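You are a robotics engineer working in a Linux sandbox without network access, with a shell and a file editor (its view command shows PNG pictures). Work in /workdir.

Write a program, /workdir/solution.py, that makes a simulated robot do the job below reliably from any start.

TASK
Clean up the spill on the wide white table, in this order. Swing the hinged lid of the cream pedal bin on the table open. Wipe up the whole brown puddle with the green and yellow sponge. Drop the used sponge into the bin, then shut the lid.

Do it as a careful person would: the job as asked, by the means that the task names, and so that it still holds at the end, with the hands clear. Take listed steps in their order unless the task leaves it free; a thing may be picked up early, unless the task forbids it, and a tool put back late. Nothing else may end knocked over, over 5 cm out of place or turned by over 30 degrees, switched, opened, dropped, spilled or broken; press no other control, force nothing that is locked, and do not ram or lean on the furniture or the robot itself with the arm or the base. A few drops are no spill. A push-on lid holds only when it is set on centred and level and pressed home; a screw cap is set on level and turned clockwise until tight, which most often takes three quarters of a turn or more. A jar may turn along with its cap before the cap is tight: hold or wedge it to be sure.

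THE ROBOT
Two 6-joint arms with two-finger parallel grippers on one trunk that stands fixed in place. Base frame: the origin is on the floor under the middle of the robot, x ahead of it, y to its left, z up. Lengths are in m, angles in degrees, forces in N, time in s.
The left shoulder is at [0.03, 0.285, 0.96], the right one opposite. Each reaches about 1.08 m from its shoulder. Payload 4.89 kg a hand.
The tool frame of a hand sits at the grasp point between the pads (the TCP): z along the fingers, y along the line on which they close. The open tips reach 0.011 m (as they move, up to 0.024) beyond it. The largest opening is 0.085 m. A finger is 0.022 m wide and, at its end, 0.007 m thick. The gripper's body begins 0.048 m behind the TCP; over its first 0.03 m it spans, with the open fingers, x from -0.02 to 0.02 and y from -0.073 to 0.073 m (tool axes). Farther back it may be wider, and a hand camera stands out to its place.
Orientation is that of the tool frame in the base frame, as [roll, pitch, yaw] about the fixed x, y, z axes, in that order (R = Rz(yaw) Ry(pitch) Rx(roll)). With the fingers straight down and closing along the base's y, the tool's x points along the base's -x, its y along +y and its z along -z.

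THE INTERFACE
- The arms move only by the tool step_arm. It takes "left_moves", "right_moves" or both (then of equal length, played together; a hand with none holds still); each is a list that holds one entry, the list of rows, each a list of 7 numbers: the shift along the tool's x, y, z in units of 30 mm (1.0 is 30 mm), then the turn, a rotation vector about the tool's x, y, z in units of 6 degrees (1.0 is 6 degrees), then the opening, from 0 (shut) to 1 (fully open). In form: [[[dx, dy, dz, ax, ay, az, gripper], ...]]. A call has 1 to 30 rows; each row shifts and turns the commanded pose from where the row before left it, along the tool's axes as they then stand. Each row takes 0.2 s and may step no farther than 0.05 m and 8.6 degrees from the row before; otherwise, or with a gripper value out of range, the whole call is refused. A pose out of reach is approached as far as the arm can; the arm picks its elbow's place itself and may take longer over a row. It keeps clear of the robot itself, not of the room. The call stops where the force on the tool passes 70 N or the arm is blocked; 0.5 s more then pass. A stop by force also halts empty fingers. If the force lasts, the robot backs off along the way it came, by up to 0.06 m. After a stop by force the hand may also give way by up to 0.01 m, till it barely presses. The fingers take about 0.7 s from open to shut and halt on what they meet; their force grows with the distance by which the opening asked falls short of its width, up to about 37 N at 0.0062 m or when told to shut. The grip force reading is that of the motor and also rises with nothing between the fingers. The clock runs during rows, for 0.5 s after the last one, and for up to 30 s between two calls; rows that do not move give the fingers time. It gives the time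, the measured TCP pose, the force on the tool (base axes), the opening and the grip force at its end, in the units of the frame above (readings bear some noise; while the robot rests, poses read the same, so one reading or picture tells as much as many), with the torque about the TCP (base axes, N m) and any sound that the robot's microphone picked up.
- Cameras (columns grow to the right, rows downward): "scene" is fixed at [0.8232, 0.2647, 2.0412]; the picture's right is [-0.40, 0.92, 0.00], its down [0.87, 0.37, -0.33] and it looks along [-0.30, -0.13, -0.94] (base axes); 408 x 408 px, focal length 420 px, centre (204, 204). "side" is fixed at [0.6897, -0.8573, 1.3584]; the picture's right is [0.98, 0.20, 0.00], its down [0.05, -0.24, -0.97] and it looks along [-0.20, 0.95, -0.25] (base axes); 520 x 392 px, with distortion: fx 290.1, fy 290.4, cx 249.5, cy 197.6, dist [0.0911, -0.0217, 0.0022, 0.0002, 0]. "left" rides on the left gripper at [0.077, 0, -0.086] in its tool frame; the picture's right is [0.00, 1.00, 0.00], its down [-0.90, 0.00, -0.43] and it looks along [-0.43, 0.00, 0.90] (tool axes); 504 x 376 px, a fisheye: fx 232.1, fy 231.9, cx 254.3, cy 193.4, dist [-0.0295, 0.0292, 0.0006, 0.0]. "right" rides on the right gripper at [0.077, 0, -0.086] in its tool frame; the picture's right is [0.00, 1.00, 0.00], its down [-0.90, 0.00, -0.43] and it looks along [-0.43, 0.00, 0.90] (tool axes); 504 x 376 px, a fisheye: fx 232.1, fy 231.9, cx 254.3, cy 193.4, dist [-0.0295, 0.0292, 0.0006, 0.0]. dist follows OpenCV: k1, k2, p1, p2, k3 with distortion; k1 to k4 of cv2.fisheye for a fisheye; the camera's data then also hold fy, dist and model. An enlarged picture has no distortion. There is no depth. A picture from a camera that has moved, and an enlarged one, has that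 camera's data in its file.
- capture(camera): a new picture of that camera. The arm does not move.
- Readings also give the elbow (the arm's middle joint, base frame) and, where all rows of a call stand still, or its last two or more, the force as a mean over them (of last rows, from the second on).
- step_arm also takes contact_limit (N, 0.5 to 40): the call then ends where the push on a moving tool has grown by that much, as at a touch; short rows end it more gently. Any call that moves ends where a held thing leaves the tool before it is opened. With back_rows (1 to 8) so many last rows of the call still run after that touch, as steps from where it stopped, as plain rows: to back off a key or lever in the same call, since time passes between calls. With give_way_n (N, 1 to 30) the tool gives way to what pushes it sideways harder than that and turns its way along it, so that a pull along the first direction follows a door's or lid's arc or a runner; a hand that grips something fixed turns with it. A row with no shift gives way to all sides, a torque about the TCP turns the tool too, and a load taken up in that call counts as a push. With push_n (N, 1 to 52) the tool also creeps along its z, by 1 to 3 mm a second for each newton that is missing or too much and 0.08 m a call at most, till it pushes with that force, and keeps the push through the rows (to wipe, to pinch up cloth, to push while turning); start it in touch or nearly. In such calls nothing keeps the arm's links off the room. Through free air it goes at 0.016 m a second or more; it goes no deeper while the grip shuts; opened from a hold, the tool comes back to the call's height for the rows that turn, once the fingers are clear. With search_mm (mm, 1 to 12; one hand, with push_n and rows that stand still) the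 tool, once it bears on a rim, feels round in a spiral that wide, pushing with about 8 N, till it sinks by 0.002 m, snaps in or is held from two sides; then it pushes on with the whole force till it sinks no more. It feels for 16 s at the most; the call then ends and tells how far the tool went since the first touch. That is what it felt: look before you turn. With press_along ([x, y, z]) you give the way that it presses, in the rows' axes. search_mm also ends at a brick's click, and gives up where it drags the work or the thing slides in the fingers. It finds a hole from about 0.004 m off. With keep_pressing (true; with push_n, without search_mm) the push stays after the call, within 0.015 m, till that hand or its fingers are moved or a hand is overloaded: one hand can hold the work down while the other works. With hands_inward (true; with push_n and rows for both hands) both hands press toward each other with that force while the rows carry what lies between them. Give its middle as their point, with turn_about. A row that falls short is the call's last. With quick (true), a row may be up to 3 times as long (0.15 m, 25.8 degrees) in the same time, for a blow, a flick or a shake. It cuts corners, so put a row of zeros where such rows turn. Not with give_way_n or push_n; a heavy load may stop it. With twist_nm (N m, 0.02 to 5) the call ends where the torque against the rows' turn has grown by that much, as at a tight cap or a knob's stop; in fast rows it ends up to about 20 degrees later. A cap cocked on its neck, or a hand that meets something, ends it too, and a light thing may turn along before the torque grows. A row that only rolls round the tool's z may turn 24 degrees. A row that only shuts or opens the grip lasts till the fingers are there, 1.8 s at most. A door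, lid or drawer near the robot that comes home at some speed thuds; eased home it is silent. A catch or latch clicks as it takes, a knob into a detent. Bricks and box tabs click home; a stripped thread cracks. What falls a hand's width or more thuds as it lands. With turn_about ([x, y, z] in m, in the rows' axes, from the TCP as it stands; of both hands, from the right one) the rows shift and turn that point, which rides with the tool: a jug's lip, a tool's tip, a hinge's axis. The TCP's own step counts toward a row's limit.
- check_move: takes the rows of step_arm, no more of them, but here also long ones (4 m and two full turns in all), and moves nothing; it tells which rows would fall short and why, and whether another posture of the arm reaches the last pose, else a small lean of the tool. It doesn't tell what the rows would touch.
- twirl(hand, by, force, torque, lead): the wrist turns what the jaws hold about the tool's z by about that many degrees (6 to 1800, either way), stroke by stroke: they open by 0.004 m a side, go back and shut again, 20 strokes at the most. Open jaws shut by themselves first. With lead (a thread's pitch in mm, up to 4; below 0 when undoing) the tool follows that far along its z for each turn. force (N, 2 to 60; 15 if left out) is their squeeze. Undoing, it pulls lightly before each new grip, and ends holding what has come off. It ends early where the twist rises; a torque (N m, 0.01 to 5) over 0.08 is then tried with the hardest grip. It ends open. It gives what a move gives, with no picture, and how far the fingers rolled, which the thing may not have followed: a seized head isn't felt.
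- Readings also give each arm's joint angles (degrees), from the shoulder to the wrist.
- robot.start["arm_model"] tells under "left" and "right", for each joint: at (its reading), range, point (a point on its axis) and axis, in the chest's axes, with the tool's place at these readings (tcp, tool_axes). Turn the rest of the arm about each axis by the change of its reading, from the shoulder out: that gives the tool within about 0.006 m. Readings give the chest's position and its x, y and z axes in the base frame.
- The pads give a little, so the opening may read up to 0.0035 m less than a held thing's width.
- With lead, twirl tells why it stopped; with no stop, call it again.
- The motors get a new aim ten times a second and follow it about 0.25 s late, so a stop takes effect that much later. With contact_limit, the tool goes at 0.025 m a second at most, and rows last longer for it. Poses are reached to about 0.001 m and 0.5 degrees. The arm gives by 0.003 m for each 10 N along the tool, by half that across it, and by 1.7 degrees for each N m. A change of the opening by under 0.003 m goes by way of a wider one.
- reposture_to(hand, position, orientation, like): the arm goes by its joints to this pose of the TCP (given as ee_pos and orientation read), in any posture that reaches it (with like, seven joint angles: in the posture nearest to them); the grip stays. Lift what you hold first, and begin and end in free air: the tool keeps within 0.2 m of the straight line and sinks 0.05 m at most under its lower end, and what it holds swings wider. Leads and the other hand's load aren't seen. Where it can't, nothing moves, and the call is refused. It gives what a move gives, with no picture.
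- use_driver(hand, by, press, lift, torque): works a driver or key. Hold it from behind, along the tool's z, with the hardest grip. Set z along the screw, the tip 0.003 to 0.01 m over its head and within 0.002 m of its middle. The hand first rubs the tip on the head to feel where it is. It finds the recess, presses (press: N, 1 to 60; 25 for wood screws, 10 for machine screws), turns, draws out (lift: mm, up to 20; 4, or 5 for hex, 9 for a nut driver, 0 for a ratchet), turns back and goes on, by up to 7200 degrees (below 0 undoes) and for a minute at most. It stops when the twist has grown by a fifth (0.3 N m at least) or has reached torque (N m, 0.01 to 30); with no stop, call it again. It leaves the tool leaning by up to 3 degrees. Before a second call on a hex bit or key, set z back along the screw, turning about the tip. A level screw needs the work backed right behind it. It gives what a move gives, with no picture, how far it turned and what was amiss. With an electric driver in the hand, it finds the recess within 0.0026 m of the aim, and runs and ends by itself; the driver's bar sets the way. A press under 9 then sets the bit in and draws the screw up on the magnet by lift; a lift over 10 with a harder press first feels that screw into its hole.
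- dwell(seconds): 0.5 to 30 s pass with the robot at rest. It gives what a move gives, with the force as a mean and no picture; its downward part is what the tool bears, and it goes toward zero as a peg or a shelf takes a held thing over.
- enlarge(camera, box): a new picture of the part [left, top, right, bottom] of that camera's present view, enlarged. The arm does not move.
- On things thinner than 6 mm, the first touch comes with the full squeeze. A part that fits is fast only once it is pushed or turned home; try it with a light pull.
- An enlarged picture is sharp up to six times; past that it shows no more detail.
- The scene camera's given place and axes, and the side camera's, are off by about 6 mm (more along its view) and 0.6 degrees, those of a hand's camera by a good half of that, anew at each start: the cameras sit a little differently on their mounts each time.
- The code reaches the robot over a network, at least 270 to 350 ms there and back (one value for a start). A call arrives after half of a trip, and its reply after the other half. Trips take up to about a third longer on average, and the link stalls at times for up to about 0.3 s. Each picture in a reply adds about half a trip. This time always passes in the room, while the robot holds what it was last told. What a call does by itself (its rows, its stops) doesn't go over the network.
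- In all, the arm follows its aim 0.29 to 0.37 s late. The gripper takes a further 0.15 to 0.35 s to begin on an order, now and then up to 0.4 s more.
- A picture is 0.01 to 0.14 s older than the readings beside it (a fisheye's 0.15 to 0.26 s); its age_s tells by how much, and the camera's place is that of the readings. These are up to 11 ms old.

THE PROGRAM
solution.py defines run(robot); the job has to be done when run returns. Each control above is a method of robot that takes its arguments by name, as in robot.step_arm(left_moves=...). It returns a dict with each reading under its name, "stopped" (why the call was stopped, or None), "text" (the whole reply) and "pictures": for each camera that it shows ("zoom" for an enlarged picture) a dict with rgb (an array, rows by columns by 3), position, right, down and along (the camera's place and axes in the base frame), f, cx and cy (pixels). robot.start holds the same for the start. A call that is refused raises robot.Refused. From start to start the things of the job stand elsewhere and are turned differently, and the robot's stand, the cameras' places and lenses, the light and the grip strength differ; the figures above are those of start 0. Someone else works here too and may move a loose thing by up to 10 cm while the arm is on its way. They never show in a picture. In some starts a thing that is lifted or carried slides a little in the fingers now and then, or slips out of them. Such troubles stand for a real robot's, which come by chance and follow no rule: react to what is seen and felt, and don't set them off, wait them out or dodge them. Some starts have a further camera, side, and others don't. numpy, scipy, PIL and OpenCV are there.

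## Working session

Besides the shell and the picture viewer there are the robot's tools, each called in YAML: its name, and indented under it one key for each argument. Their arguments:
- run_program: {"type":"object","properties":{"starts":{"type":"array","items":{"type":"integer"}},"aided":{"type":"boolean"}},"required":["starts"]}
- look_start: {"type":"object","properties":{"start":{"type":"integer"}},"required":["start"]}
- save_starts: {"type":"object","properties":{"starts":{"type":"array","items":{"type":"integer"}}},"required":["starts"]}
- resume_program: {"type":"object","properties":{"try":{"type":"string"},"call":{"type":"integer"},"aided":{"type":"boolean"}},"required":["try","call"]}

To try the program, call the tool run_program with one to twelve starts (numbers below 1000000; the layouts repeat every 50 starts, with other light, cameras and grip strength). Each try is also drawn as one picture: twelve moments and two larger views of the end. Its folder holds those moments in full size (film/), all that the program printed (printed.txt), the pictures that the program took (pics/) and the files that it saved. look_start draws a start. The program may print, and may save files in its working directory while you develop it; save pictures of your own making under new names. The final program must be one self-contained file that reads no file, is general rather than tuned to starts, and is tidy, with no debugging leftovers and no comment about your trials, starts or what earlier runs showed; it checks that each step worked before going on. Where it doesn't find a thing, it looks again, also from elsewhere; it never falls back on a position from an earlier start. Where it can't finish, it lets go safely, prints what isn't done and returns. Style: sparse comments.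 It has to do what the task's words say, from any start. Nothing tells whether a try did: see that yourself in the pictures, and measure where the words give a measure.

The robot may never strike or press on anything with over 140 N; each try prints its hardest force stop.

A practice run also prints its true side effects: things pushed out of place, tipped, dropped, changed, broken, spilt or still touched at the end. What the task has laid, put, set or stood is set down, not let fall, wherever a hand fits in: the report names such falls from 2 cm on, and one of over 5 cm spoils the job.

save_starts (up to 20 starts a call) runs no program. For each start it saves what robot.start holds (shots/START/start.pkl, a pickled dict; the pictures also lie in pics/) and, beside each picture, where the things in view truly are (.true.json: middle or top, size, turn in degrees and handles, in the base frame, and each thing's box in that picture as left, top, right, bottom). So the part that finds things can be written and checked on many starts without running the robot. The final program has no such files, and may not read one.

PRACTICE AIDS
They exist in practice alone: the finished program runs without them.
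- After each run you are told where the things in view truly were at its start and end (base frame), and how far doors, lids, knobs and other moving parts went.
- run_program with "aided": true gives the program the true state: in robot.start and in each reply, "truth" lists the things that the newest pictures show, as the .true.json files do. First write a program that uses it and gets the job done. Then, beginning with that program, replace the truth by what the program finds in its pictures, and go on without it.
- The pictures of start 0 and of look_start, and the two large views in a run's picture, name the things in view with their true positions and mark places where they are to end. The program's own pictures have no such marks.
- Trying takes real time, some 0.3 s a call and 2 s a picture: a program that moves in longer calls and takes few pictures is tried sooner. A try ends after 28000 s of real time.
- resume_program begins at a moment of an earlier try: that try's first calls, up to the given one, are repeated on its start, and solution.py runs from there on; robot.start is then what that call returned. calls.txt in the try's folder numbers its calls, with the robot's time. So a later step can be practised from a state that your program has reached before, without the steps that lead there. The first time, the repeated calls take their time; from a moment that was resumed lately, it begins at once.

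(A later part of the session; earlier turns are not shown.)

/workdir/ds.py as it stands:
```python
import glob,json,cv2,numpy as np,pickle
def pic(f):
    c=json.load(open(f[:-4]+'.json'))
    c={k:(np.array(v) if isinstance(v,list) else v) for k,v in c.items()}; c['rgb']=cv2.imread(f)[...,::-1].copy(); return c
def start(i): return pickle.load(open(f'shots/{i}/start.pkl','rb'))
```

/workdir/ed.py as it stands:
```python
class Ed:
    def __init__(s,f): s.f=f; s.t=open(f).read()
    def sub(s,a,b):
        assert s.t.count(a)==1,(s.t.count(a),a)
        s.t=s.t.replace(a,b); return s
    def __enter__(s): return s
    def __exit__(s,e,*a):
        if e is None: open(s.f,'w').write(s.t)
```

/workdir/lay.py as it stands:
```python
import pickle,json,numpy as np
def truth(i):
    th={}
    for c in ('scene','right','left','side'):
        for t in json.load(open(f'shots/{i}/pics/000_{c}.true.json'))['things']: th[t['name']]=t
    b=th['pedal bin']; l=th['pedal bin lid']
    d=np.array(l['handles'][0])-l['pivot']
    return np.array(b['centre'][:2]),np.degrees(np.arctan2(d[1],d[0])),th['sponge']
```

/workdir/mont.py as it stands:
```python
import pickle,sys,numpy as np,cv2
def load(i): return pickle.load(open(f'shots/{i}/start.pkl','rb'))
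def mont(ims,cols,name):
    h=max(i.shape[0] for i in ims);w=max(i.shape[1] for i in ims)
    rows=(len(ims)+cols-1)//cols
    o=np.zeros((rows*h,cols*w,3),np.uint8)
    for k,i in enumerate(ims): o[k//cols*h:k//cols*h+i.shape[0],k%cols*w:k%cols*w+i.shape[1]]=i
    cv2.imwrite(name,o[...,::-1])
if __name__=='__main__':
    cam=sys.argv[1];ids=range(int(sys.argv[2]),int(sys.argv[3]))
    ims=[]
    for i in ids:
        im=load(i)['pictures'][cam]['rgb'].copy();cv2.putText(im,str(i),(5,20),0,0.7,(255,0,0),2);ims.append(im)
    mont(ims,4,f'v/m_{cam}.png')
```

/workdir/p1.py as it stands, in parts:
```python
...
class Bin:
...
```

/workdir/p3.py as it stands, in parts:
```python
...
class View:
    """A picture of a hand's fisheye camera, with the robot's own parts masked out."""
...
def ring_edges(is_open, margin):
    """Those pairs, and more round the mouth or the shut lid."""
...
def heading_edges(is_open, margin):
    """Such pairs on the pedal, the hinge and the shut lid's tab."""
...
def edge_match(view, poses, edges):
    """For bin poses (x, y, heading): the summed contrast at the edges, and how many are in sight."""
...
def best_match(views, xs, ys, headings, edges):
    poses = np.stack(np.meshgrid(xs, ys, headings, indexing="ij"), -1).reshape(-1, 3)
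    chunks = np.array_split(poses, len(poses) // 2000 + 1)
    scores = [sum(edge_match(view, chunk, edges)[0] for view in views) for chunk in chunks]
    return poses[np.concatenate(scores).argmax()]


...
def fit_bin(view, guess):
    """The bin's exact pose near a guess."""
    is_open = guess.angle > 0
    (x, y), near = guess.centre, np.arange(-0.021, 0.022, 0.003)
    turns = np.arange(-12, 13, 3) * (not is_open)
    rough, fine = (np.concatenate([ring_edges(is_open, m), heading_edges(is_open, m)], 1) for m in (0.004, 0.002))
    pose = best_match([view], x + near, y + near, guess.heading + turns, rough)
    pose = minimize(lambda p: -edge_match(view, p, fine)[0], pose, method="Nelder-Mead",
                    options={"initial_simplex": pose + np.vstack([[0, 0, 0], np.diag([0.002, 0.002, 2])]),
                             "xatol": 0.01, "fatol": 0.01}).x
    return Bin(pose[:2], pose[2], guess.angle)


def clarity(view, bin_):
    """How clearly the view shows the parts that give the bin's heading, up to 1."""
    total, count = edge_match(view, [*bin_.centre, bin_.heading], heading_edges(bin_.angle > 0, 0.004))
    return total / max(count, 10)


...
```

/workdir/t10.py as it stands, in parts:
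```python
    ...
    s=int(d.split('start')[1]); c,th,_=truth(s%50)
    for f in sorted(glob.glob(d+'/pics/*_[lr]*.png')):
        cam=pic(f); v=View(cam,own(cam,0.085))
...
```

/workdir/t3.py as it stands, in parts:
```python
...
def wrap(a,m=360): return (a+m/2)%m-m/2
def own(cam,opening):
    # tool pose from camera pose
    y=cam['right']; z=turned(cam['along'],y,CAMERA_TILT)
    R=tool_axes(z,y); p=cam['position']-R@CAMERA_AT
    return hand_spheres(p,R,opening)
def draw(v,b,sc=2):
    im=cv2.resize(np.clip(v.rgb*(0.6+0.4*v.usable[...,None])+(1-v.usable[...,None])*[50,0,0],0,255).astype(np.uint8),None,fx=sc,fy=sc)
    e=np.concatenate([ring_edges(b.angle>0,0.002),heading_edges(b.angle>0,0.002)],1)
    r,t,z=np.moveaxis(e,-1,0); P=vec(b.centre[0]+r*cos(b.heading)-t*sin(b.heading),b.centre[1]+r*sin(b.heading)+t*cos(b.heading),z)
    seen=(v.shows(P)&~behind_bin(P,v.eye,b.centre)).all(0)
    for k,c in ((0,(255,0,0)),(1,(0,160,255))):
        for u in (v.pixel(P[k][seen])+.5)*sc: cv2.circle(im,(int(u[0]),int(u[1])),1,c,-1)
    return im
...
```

run_program:
  starts: [10,60,1,2,6,7,11,12,13,16,17,18]
  aided: true

```text
start 10: the program ran to its end; ended at 41 s after 12 calls; force stops 0; side effects: sponge was laid on the spill, not wiped over it; picture: runs/012_start10/film.png
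truly, at the start (base frame, m): pedal bin lid middle [0.644, 0.163, 1.108], turned to -0.0 degrees (shut 0.0, open 94.0); sponge middle [0.595, -0.413, 0.761]; pedal bin middle [0.645, 0.162, 0.917], turned -122.0 degrees
truly, at the end (base frame, m): pedal bin lid middle [0.644, 0.163, 1.108], turned to -0.0 degrees (shut 0.0, open 94.0); sponge middle [0.595, -0.413, 0.761]; pedal bin middle [0.645, 0.162, 0.917], turned -122.0 degrees; pedal middle [0.518, 0.242, 0.784], turned to -0.0 degrees (shut 0.0, open 6.0)
truly, parts that move: pedal bin lid turns from 0 (shut) to 94 (open) degrees: -0 at the start, -0 to -0 on the way, -0 at the end; pedal turns from 0 (shut) to 6 (open) degrees: -0 at the start, -0 to -0 on the way, -0 at the end
15 rest [-8. -1.] -3.8 0.0 
27 darkness 0.0
27 top [-8. -6.] -3.8 0.0 
40 one [-0.5  1.4] -0.1 0.0 0.51
40 two [ 3.1 -4.1] -0.0 0.0 0.5
40 mean [ 1.3 -1.4] -0.1 0.0

start 60: the program ran to its end; ended at 41 s after 12 calls; force stops 0; side effects: sponge was laid on the spill, not wiped over it; picture: runs/012_start60/film.png
truly, at the start (base frame, m): pedal bin lid middle [0.644, 0.163, 1.108], turned to -0.0 degrees (shut 0.0, open 94.0); sponge middle [0.595, -0.413, 0.761]; pedal bin middle [0.645, 0.162, 0.917], turned -122.0 degrees
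truly, at the end (base frame, m): pedal bin lid middle [0.644, 0.163, 1.108], turned to -0.0 degrees (shut 0.0, open 94.0); sponge middle [0.595, -0.413, 0.761]; pedal bin middle [0.645, 0.162, 0.917], turned -122.0 degrees; pedal middle [0.518, 0.242, 0.784], turned to -0.0 degrees (shut 0.0, open 6.0)
truly, parts that move: pedal bin lid turns from 0 (shut) to 94 (open) degrees: -0 at the start, -0 to -0 on the way, -0 at the end; pedal turns from 0 (shut) to 6 (open) degrees: -0 at the start, -0 to -0 on the way, -0 at the end
16 rest [0. 2.] -0.8 0.0 
27 darkness 0.0
27 top [0. 2.] -0.8 0.0 
40 one [-0.6  0.7] 0.2 0.0 0.55
40 two [ 3.2 -1.4] 0.3 0.0 0.52
40 mean [ 1.3 -0.3] 0.3 0.0

start 1: the program ran to its end; ended at 45 s after 12 calls; force stops 0; side effects: sponge was laid on the spill, not wiped over it; picture: runs/012_start1/film.png
truly, at the start (base frame, m): pedal bin lid middle [0.619, 0.185, 1.108], turned to -0.0 degrees (shut 0.0, open 94.0); sponge middle [0.746, -0.47, 0.761]; pedal bin middle [0.619, 0.186, 0.917], turned -1.0 degrees
truly, at the end (base frame, m): pedal bin lid middle [0.619, 0.185, 1.108], turned to -0.0 degrees (shut 0.0, open 94.0); sponge middle [0.746, -0.47, 0.761]; pedal bin middle [0.619, 0.186, 0.917], turned -1.0 degrees; pedal middle [0.616, 0.036, 0.784], turned to -0.0 degrees (shut 0.0, open 6.0)
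truly, parts that move: pedal bin lid turns from 0 (shut) to 94 (open) degrees: -0 at the start, -0 to -0 on the way, -0 at the end; pedal turns from 0 (shut) to 6 (open) degrees: -0 at the start, -0 to -0 on the way, -0 at the end
18 rest [-6.  7.] 1.3 0.0 
29 darkness 0.0
29 top [-1.  2.] 1.3 0.0 
44 one [3.6 7. ] -1.1 0.0 0.4
44 two [0.4 1.3] 0.4 0.0 0.87
44 mean [2.  4.1] -0.3 0.0

start 2: the program ran to its end; ended at 40 s after 12 calls; force stops 0; side effects: sponge was laid on the spill, not wiped over it; picture: runs/012_start2/film.png
truly, at the start (base frame, m): pedal bin lid middle [0.621, 0.27, 1.108], turned to -0.0 degrees (shut 0.0, open 94.0); sponge middle [0.738, -0.282, 0.761]; pedal bin middle [0.621, 0.269, 0.917], turned -152.0 degrees
truly, at the end (base frame, m): pedal bin lid middle [0.621, 0.27, 1.108], turned to -0.0 degrees (shut 0.0, open 94.0); sponge middle [0.738, -0.282, 0.761]; pedal bin middle [0.621, 0.269, 0.917], turned -152.0 degrees; pedal middle [0.551, 0.402, 0.784], turned to -0.0 degrees (shut 0.0, open 6.0); ultraviolet torch button middle [0.713, 0.642, 0.838], slid to -0.0 (shut 0.0, open 0.002); resin bottle cap middle [0.772, 0.603, 0.806], turned 39.0 degrees
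truly, parts that move: pedal bin lid turns from 0 (shut) to 94 (open) degrees: -0 at the start, -0 to -0 on the way, -0 at the end; pedal turns from 0 (shut) to 6 (open) degrees: -0 at the start, -0 to -0 on the way, -0 at the end; ultraviolet torch button slides from 0 (shut) to 2 (open) mm: -0 at the start, -0 to -0 on the way, -0 at the end
16 rest [0. 2.] 2.3 0.0 
26 darkness 0.0
26 top [0. 2.] 2.3 0.0 
39 one [3.1 0.1] -0.1 0.0 0.41
39 two [-1.2 -4.4] 0.3 0.0 0.43
39 mean [ 1.  -2.1] 0.1 0.0

start 6: the program ran to its end; ended at 40 s after 12 calls; force stops 0; side effects: sponge was laid on the spill, not wiped over it; picture: runs/012_start6/film.png
truly, at the start (base frame, m): pedal bin lid middle [0.632, 0.235, 1.108], turned to -0.0 degrees (shut 0.0, open 94.0); sponge middle [0.72, -0.221, 0.761]; pedal bin middle [0.632, 0.234, 0.917], turned 172.0 degrees
truly, at the end (base frame, m): pedal bin lid middle [0.632, 0.235, 1.108], turned to -0.0 degrees (shut 0.0, open 94.0); sponge middle [0.72, -0.221, 0.761]; pedal bin middle [0.632, 0.234, 0.917], turned 172.0 degrees; pedal middle [0.654, 0.382, 0.784], turned to -0.0 degrees (shut 0.0, open 6.0); tissue pompom middle [0.929, 0.625, 0.863], turned 10.0 degrees; resin bottle cap middle [0.772, 0.603, 0.806], turned 39.0 degrees; ultraviolet torch middle [0.713, 0.642, 0.79], turned 61.0 degrees; small resin bottle middle [0.772, 0.603, 0.77], turned 39.0 degrees; clear tub middle [0.866, 0.517, 0.77], turned 0.0 degrees; glass bead middle [0.847, 0.517, 0.754], turned 0.0 degrees; glass bead middle [0.856, 0.5, 0.754], turned 0.0 degrees; glass bead middle [0.856, 0.534, 0.754], turned 0.0 degrees; glass bead middle [0.866, 0.517, 0.754], turned 0.0 degrees; glass bead middle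 [0.875, 0.5, 0.754], turned 0.0 degrees
truly, parts that move: pedal bin lid turns from 0 (shut) to 94 (open) degrees: -0 at the start, -0 to -0 on the way, -0 at the end; pedal turns from 0 (shut) to 6 (open) degrees: -0 at the start, -0 to -0 on the way, -0 at the end
15 rest [-3.  7.] 2.3 0.0 
26 darkness 0.0
26 top [-3.  2.] -0.7 0.0 
39 one [ 1.  -0.2] -0.6 0.0 0.49
39 two [-4.7 -5.8] -0.6 0.0 0.44
39 mean [-1.9 -3. ] -0.6 0.0

start 7: the program ran to its end; ended at 39 s after 12 calls; force stops 0; side effects: sponge was laid on the spill, not wiped over it; picture: runs/012_start7/film.png
truly, at the start (base frame, m): pedal bin lid middle [0.679, 0.198, 1.108], turned to -0.0 degrees (shut 0.0, open 94.0); sponge middle [0.735, -0.269, 0.761]; pedal bin middle [0.679, 0.197, 0.917], turned 172.0 degrees
truly, at the end (base frame, m): pedal bin lid middle [0.679, 0.198, 1.108], turned to -0.0 degrees (shut 0.0, open 94.0); sponge middle [0.735, -0.269, 0.761]; pedal bin middle [0.679, 0.197, 0.917], turned 172.0 degrees; pedal middle [0.699, 0.346, 0.784], turned to -0.0 degrees (shut 0.0, open 6.0); tissue pompom middle [0.929, 0.625, 0.863], turned 10.0 degrees; resin bottle cap middle [0.772, 0.603, 0.806], turned 39.0 degrees; clear tub middle [0.866, 0.517, 0.77], turned 0.0 degrees; glass bead middle [0.856, 0.5, 0.754], turned 0.0 degrees; glass bead middle [0.847, 0.517, 0.754], turned 0.0 degrees; glass bead middle [0.875, 0.5, 0.754], turned 0.0 degrees; glass bead middle [0.866, 0.517, 0.754], turned 0.0 degrees; glass bead middle [0.856, 0.534, 0.754], turned 0.0 degrees; small resin bottle middle [0.772, 0.603, 0.77], turned 39.0 degrees; glass bead middle [0.885, 0.517, 0.754], turned 0.0 degrees; glass bead middle [0.875, 0.534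, 0.754], turned 0.0 degrees
truly, parts that move: pedal bin lid turns from 0 (shut) to 94 (open) degrees: -0 at the start, -0 to -0 on the way, -0 at the end; pedal turns from 0 (shut) to 6 (open) degrees: -0 at the start, -0 to -0 on the way, -0 at the end; ultraviolet torch button slides from 0 (shut) to 2 (open) mm: -0 at the start, -0 to -0 on the way, -0 at the end
15 rest [  8. -14.] 1.9 0.0 
26 darkness 0.0
26 top [ 3. -9.] 1.9 0.0 
39 one [-8.8 -7.9] -0.2 0.0 0.51
39 two [5.2 1.1] 0.3 0.0 0.52
39 mean [-1.8 -3.4] 0.1 0.0

start 11: the program ran to its end; ended at 40 s after 12 calls; force stops 0; side effects: sponge was laid on the spill, not wiped over it; picture: runs/012_start11/film.png
truly, at the start (base frame, m): pedal bin lid middle [0.64, 0.378, 1.108], turned to -0.0 degrees (shut 0.0, open 94.0); sponge middle [0.739, -0.292, 0.761]; pedal bin middle [0.64, 0.379, 0.917], turned 18.0 degrees
truly, at the end (base frame, m): pedal bin lid middle [0.64, 0.378, 1.108], turned to -0.0 degrees (shut 0.0, open 94.0); sponge middle [0.739, -0.292, 0.761]; pedal bin middle [0.64, 0.379, 0.917], turned 18.0 degrees; boxwood posy middle [1.034, 0.154, 0.88], turned 0.0 degrees; pedal middle [0.687, 0.237, 0.784], turned to -0.0 degrees (shut 0.0, open 6.0)
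truly, parts that move: pedal bin lid turns from 0 (shut) to 94 (open) degrees: -0 at the start, -0 to -0 on the way, -0 at the end; pedal turns from 0 (shut) to 6 (open) degrees: -0 at the start, -0 to -0 on the way, -0 at the end
15 rest [-3. -7.] -0.2 0.0 
25 darkness 0.0
25 top [-3. -2.] 2.8 0.0 
39 one [-2.   6.2] 0.7 0.0 0.84
39 two [-2. -1.] 0.9 0.0 0.89
39 mean [-2.   2.6] 0.8 0.0

start 12: the program ran to its end; ended at 41 s after 12 calls; force stops 0; side effects: sponge was laid on the spill, not wiped over it; picture: runs/012_start12/film.png
truly, at the start (base frame, m): pedal bin lid middle [0.631, 0.216, 1.108], turned to -0.0 degrees (shut 0.0, open 94.0); sponge middle [0.685, -0.299, 0.761]; pedal bin middle [0.631, 0.217, 0.917], turned 8.0 degrees
truly, at the end (base frame, m): pedal bin lid middle [0.631, 0.216, 1.108], turned to -0.0 degrees (shut 0.0, open 94.0); sponge middle [0.685, -0.299, 0.761]; pedal bin middle [0.631, 0.217, 0.917], turned 8.0 degrees; pedal middle [0.652, 0.068, 0.784], turned to -0.0 degrees (shut 0.0, open 6.0); boxwood posy middle [1.034, 0.054, 0.88], turned 0.0 degrees
truly, parts that move: pedal bin lid turns from 0 (shut) to 94 (open) degrees: -0 at the start, -0 to -0 on the way, -0 at the end; pedal turns from 0 (shut) to 6 (open) degrees: -0 at the start, -0 to -0 on the way, -0 at the end
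16 rest [ 3. -2.] 1.1 0.0 
27 darkness 0.0
27 top [-2. -2.] 1.1 0.0 
40 one [-1.8  0.3] -0.2 0.0 0.67
40 two [2.4 1.1] 0.4 0.0 0.89
40 mean [0.3 0.7] 0.1 0.0

start 13: the program ran to its end; ended at 44 s after 12 calls; force stops 0; side effects: sponge was laid on the spill, not wiped over it; picture: runs/012_start13/film.png
truly, at the start (base frame, m): pedal bin lid middle [0.616, 0.265, 1.108], turned to -0.0 degrees (shut 0.0, open 94.0); sponge middle [0.699, -0.366, 0.761]; pedal bin middle [0.616, 0.266, 0.917], turned 3.0 degrees
truly, at the end (base frame, m): pedal bin lid middle [0.616, 0.265, 1.108], turned to -0.0 degrees (shut 0.0, open 94.0); sponge middle [0.699, -0.366, 0.761]; pedal bin middle [0.616, 0.266, 0.917], turned 3.0 degrees; pedal middle [0.624, 0.116, 0.784], turned to -0.0 degrees (shut 0.0, open 6.0)
truly, parts that move: pedal bin lid turns from 0 (shut) to 94 (open) degrees: -0 at the start, -0 to -0 on the way, -0 at the end; pedal turns from 0 (shut) to 6 (open) degrees: -0 at the start, -0 to -0 on the way, -0 at the end
18 rest [ 2. -3.] -0.1 0.0 
29 darkness 0.0
29 top [ 2. -3.] -0.1 0.0 
43 one [-1.4  0.7] 0.1 0.0 0.71
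43 two [2.8 5.4] 0.3 0.0 0.89
43 mean [0.7 3. ] 0.2 0.0

start 16: the program ran to its end; ended at 41 s after 12 calls; force stops 0; side effects: sponge was laid on the spill, not wiped over it; picture: runs/012_start16/film.png
truly, at the start (base frame, m): pedal bin lid middle [0.627, 0.267, 1.108], turned to -0.0 degrees (shut 0.0, open 94.0); sponge middle [0.837, -0.322, 0.761]; pedal bin middle [0.626, 0.268, 0.917], turned 59.0 degrees
truly, at the end (base frame, m): pedal bin lid middle [0.627, 0.267, 1.108], turned to -0.0 degrees (shut 0.0, open 94.0); sponge middle [0.837, -0.322, 0.761]; pedal bin middle [0.626, 0.268, 0.917], turned 59.0 degrees; boxwood posy middle [1.034, 0.104, 0.88], turned 0.0 degrees; pedal middle [0.754, 0.19, 0.784], turned to -0.0 degrees (shut 0.0, open 6.0)
truly, parts that move: pedal bin lid turns from 0 (shut) to 94 (open) degrees: -0 at the start, -0 to -0 on the way, -0 at the end; pedal turns from 0 (shut) to 6 (open) degrees: -0 at the start, -0 to -0 on the way, -0 at the end
16 rest [ 3. -8.] -1.7 0.0 
27 darkness 0.0
27 top [ 3. -3.] 1.3 0.0 
40 one [-1.4  1.7] -0.2 0.0 0.78
40 two [-0.6  0.4] 0.7 0.0 0.71
40 mean [-1.  1.] 0.2 0.0

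start 17: the program ran to its end; ended at 44 s after 12 calls; force stops 0; side effects: sponge was laid on the spill, not wiped over it; picture: runs/012_start17/film.png
truly, at the start (base frame, m): pedal bin lid middle [0.59, 0.315, 1.108], turned to -0.0 degrees (shut 0.0, open 94.0); sponge middle [0.538, -0.268, 0.761]; pedal bin middle [0.59, 0.316, 0.917], turned 12.0 degrees
truly, at the end (base frame, m): pedal bin lid middle [0.59, 0.315, 1.108], turned to -0.0 degrees (shut 0.0, open 94.0); sponge middle [0.538, -0.268, 0.761]; pedal bin middle [0.59, 0.316, 0.917], turned 12.0 degrees; pedal middle [0.621, 0.169, 0.784], turned to -0.0 degrees (shut 0.0, open 6.0)
truly, parts that move: pedal bin lid turns from 0 (shut) to 94 (open) degrees: -0 at the start, -0 to -0 on the way, -0 at the end; pedal turns from 0 (shut) to 6 (open) degrees: -0 at the start, -0 to -0 on the way, -0 at the end
17 rest [ 4. -8.] -0.1 0.0 
29 darkness 0.0
29 top [ 4. -8.] -0.1 0.0 
43 one [-3.3  0.9] 0.8 0.0 0.73
43 two [0.9 2.7] -0.0 0.0 0.9
43 mean [-1.2  1.8] 0.4 0.0

start 18: the program ran to its end; ended at 42 s after 12 calls; force stops 0; side effects: sponge was laid on the spill, not wiped over it; picture: runs/012_start18/film.png
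truly, at the start (base frame, m): pedal bin lid middle [0.621, 0.355, 1.108], turned to -0.0 degrees (shut 0.0, open 94.0); sponge middle [0.819, -0.141, 0.761]; pedal bin middle [0.621, 0.356, 0.917], turned 1.0 degrees
truly, at the end (base frame, m): pedal bin lid middle [0.621, 0.355, 1.108], turned to -0.0 degrees (shut 0.0, open 94.0); sponge middle [0.819, -0.141, 0.761]; pedal bin middle [0.621, 0.356, 0.917], turned 1.0 degrees; pedal middle [0.624, 0.206, 0.784], turned to -0.0 degrees (shut 0.0, open 6.0)
truly, parts that move: pedal bin lid turns from 0 (shut) to 94 (open) degrees: -0 at the start, -0 to -0 on the way, -0 at the end; pedal turns from 0 (shut) to 6 (open) degrees: -0 at the start, -0 to -0 on the way, -0 at the end
16 rest [2. 0.] -132.9 0.0 
28 darkness 0.0
28 top [2. 0.] -0.9 0.0 
42 one [2.1 2.7] 0.1 0.0 0.84
42 two [-1.3  2.3] 0.7 0.0 0.9
42 mean [0.4 2.5] 0.4 0.0
```

```bash
cd /workdir && cat > t12.py <<'E'
from t3 import *
import sys
ims=[]
for d in sorted(glob.glob('runs/012*')):
    s=int(d.split('start')[1]); c,th,_=truth(s%50)
    fs=sorted(glob.glob(d+'/pics/*_[lr]*.png'))[-2:]
    tot=0
    for f in fs:
        cam=pic(f); v=View(cam,own(cam,0.085))
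        b=fit_bin(v,Bin(c,th))
        T=np.arange(-18,19,3)
        near=np.arange(-0.006,0.0061,0.0015)
        out=[]
        for m in (0.004,0.002):
            e=np.concatenate([ring_edges(False,m),heading_edges(False,m)],1)
            P=np.stack(np.meshgrid(b.centre[0]+near,b.centre[1]+near,th+T,indexing='ij'),-1)
            sc=edge_match(v,P,e)[0].max((0,1)); out.append((sc-sc.max()).round().astype(int))
        print(s,*out)
        if s==10: ims.append(draw(v,b,1.6)); ims.append(cv2.resize(cam['rgb'],None,fx=1.6,fy=1.6))
mont(ims,2,'v/m.png')
E
python3 t12.py
```

```text
1 [-17 -16 -17 -15 -13  -4   0  -2 -11 -13 -12 -13 -13] [-13 -13 -13 -12 -11  -5   0  -4  -9  -9 -10 -11 -11]
1 [-19 -18 -15 -14 -13  -5   0  -5 -10 -13 -13 -17 -20] [-24 -22 -19 -18 -16  -8   0 -11 -12 -15 -14 -17 -21]
10 [ -1  -1  -1  -1  -2  -1   0  -3  -9 -11 -11 -14 -14] [ -9  -8  -9  -9  -7  -6   0 -10 -15 -16 -18 -20 -19]
10 [ -1  -1   0  -1  -2  -2   0  -3  -9 -10 -11 -13 -13] [-10  -9  -9  -9  -8  -7   0  -9 -14 -16 -17 -19 -19]
11 [-19 -19 -18 -15 -12  -7   0  -2 -12 -13 -15 -17 -17] [-19 -18 -16 -13 -11  -9   0  -6 -11 -12 -13 -15 -17]
11 [-19 -17 -14 -15 -13  -6   0  -1 -10 -13 -14 -19 -22] [-22 -20 -18 -18 -14 -10   0  -6 -12 -16 -16 -21 -21]
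12 [-17 -17 -16 -14 -12  -5   0  -4 -11 -12 -12 -13 -13] [-15 -17 -15 -14 -12  -9   0  -7 -11 -13 -13 -14 -15]
12 [-19 -16 -15 -13 -10  -5   0  -5 -11 -12 -14 -16 -19] [-22 -20 -19 -17 -14  -6   0 -10 -13 -15 -16 -18 -20]
13 [-20 -18 -17 -17 -14  -5   0  -6 -13 -12 -13 -13 -15] [-17 -16 -16 -15 -12 -10   0  -7 -11 -12 -14 -14 -15]
13 [-22 -19 -16 -15 -11  -4   0  -4 -11 -12 -12 -15 -16] [-22 -20 -18 -17 -13  -7   0  -9 -12 -12 -14 -17 -17]
16 [-21 -19 -19 -15 -12  -4   0  -2 -10 -12 -13 -17 -19] [-22 -20 -20 -16 -15  -6   0  -6 -11 -15 -17 -17 -21]
16 [ -9  -7  -4  -5  -5   0   0  -1  -7  -9 -11 -13 -16] [-11  -9  -5  -5  -7  -3   0  -2  -6 -11 -12 -14 -17]
17 [-19 -18 -17 -15 -12  -7   0  -5 -13 -14 -13 -15 -14] [-17 -17 -16 -16 -11  -9   0  -8 -12 -14 -14 -17 -15]
17 [-23 -20 -19 -17 -14  -6   0  -6 -15 -15 -17 -19 -21] [-24 -23 -22 -18 -16 -11   0 -11 -16 -18 -20 -21 -23]
18 [-22 -20 -19 -15 -13  -5   0  -4 -12 -12 -13 -15 -16] [-22 -22 -19 -17 -15 -11   0  -7 -12 -14 -15 -18 -18]
18 [-23 -21 -19 -15 -16  -9   0  -4 -13 -15 -18 -17 -21] [-24 -22 -21 -16 -15 -12   0  -6 -12 -15 -20 -19 -22]
2 [ -2  -2   0  -1  -2  -2  -3  -2  -8 -10  -7  -7  -8] [ -4  -4  -2  -3  -4  -3   0  -4  -8  -9  -6  -8 -10]
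2 [-1  0  0 -2 -1  0 -1 -2 -5 -5 -3 -5 -4] [ -7  -7  -5  -7  -5  -5   0  -3  -9 -10  -9 -12  -9]
6 [-5 -6 -5 -5 -5  0  0 -3 -6 -5 -4 -5 -6] [-10 -10  -9 -10  -7  -3   0  -6  -8 -10  -8  -9  -8]
6 [-4 -4 -4 -5 -5 -1  0 -4 -6 -5 -3 -6 -4] [ -9 -10 -10  -9  -9  -3   0  -7  -9 -11  -8 -10  -9]
60 [ -4  -3  -4  -4  -4  -5   0  -4 -11 -12 -13 -13 -15] [-12 -12 -13 -12 -10  -9   0  -7 -15 -18 -21 -21 -22]
60 [ -1  -1  -1  -1  -2  -3   0  -3  -8 -11 -12 -13 -15] [ -9  -9 -11  -9  -7  -6   0  -6 -13 -17 -19 -20 -20]
7 [-7 -7 -8 -7 -6 -2  0 -4 -7 -6 -7 -7 -8] [-10 -10 -11 -10  -9  -6   0  -7  -9  -9 -10 -10 -10]
7 [-8 -7 -6 -7 -5 -2  0 -3 -8 -7 -7 -9 -7] [-11  -9  -8  -9  -6  -4   0  -5  -9  -8  -9 -11  -8]
```

View /workdir/v/m.png

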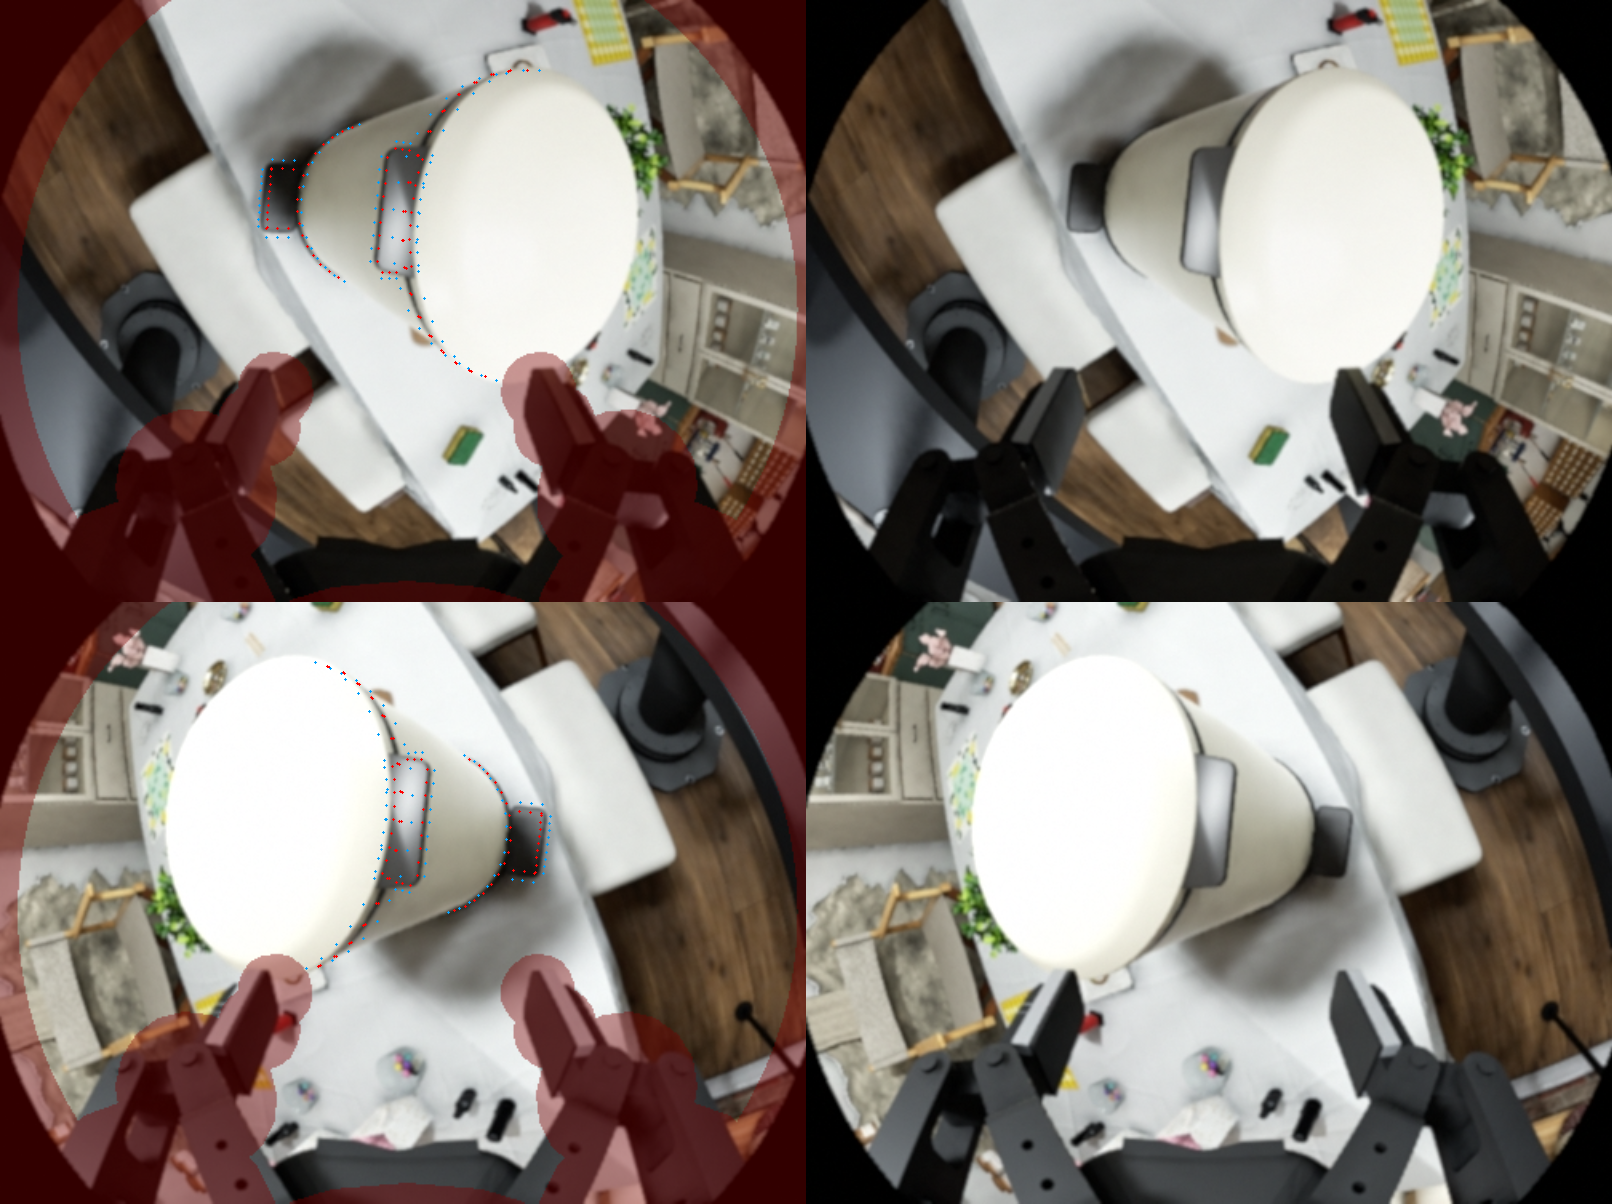

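```bash
cd /workdir && python3 - <<'E'
from ed import Ed
with Ed('p3.py') as e:
    e.sub('''    (x, y), near = guess.centre, np.arange(-0.021, 0.022, 0.003)
    turns = np.arange(-12, 13, 3) * (not is_open)
    rough, fine = (np.concatenate([ring_edges(is_open, m), heading_edges(is_open, m)], 1) for m in (0.004, 0.002))
    pose = best_match([view], x + near, y + near, guess.heading + turns, rough)
''','''    rough, fine = (np.concatenate([ring_edges(is_open, m), heading_edges(is_open, m)], 1) for m in (0.004, 0.002))
    near, turns = np.linspace(-0.021, 0.021, 15), np.linspace(-12, 12, 17) * (not is_open)
    x, y, _ = best_match([view], guess.centre[0] + near, guess.centre[1] + near, guess.heading + turns[::2], rough)
    pose = best_match([view], x + near / 3, y + near / 3, guess.heading + turns, fine)
''')
E
cat > t12.py <<'E'
from t3 import *
import sys
rng=np.random.default_rng(0)
for d in sorted(glob.glob('runs/012*')):
    s=int(d.split('start')[1]); c,th,_=truth(s%50)
    fs=sorted(glob.glob(d+'/pics/*_[lr]*.png'))[-2:]
    for f in fs:
        cam=pic(f); v=View(cam,own(cam,0.085)); o=[]
        t=time.time()
        for k in range(8):
            b=fit_bin(v,Bin(c+rng.uniform(-.012,.012,2),th+rng.uniform(-7,7)))
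            o.append([*(b.centre-c)*1000,wrap(b.heading-th),clarity(v,b)])
        o=np.array(o)
        T=np.arange(-18,19,3); near=np.arange(-0.006,0.0061,0.001); out=[]
        for ms in ((0.001,),(0.001,0.002)):
            e=np.concatenate([x for m in ms for x in [ring_edges(False,m),heading_edges(False,m)]],1)
            P=np.stack(np.meshgrid(b.centre[0]+near,b.centre[1]+near,th+T,indexing='ij'),-1)
            sc=edge_match(v,P,e)[0].max((0,1))/len(ms); sc-=sc.max(); out.append(round(sc[abs(T)>4].max(),1))
        print(s,o.mean(0).round(2),np.ptp(o,axis=0).round(1),out)
E
python3 t12.py
```

```text
1 [-3.01  1.44  1.61  0.64] [2.3 0.1 0.9 0. ] [np.float32(-14.6), np.float32(-10.4)]
1 [1.41 0.97 0.15 0.87] [1.1 0.4 0.3 0. ] [np.float32(-12.4), np.float32(-12.8)]
10 [-0.44  1.37 -0.05  0.51] [0. 0. 0. 0.] [np.float32(-7.6), np.float32(-7.4)]
10 [ 3.14 -4.08 -0.04  0.5 ] [0.  0.1 0.  0. ] [np.float32(-8.6), np.float32(-8.2)]
11 [-2.    6.12  0.74  0.84] [0.1 0.2 0.2 0. ] [np.float32(-13.9), np.float32(-12.2)]
11 [-1.96 -0.93  0.83  0.89] [0.5 0.2 0.4 0. ] [np.float32(-14.0), np.float32(-12.9)]
12 [-1.73  0.36 -0.05  0.67] [0.2 0.1 0.4 0. ] [np.float32(-12.0), np.float32(-11.4)]
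12 [2.39 1.12 0.39 0.89] [0. 0. 0. 0.] [np.float32(-12.7), np.float32(-12.5)]
13 [-1.42  0.82  0.08  0.71] [0.1 0.2 0.  0. ] [np.float32(-13.0), np.float32(-12.1)]
13 [2.77 5.37 0.26 0.89] [0. 0. 0. 0.] [np.float32(-12.1), np.float32(-11.9)]
16 [-1.39  1.71 -0.23  0.78] [0. 0. 0. 0.] [np.float32(-11.7), np.float32(-11.0)]
16 [-0.52  0.39  0.68  0.71] [0.4 0.2 0.1 0. ] [np.float32(-6.6), np.float32(-6.2)]
17 [-3.01  1.01  0.85  0.73] [0.8 0.4 0.2 0. ] [np.float32(-13.1), np.float32(-12.2)]
17 [ 0.9   2.71 -0.02  0.9 ] [0. 0. 0. 0.] [np.float32(-14.2), np.float32(-14.9)]
18 [2.07 2.65 0.14 0.84] [0. 0. 0. 0.] [np.float32(-13.6), np.float32(-11.6)]
18 [-1.3   2.32  0.66  0.9 ] [0. 0. 0. 0.] [np.float32(-13.3), np.float32(-12.8)]
2 [ 3.11  0.06 -0.08  0.41] [0. 0. 0. 0.] [np.float32(-5.2), np.float32(-4.5)]
2 [-1.17 -4.36  0.33  0.43] [0. 0. 0. 0.] [np.float32(-3.2), np.float32(-3.6)]
6 [ 0.96 -0.19 -0.61  0.49] [0. 0. 0. 0.] [np.float32(-6.9), np.float32(-7.7)]
6 [-4.63 -5.86 -0.62  0.44] [0.2 0.1 0.2 0. ] [np.float32(-5.1), np.float32(-7.0)]
60 [-0.59  0.73  0.21  0.55] [0. 0. 0. 0.] [np.float32(-10.6), np.float32(-10.3)]
60 [ 3.17 -1.4   0.46  0.52] [0.1 0.1 0.3 0. ] [np.float32(-7.6), np.float32(-8.1)]
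7 [-8.86 -7.9  -0.2   0.51] [0. 0. 0. 0.] [np.float32(-7.9), np.float32(-8.2)]
7 [5.14 1.04 0.31 0.52] [0.2 0.  0.1 0. ] [np.float32(-6.0), np.float32(-6.0)]
```

```bash
cd /workdir && cat > t13.py <<'E'
from t3 import *
ims=[]
for s in (1,2,7):
    d=f'runs/012_start{s}'; c,th,_=truth(s%50)
    for f in sorted(glob.glob(d+'/pics/*_[lr]*.png'))[-2:]:
        cam=pic(f); v=View(cam,own(cam,0.085)); b=fit_bin(v,Bin(c,th))
        ims.append(draw(v,b,1.5)[:480,100:660])
mont([ims[i] for i in (0,2,4,1,3,5)],3,'v/m.png')
E
python3 t13.py
```

```text
(no output)
```

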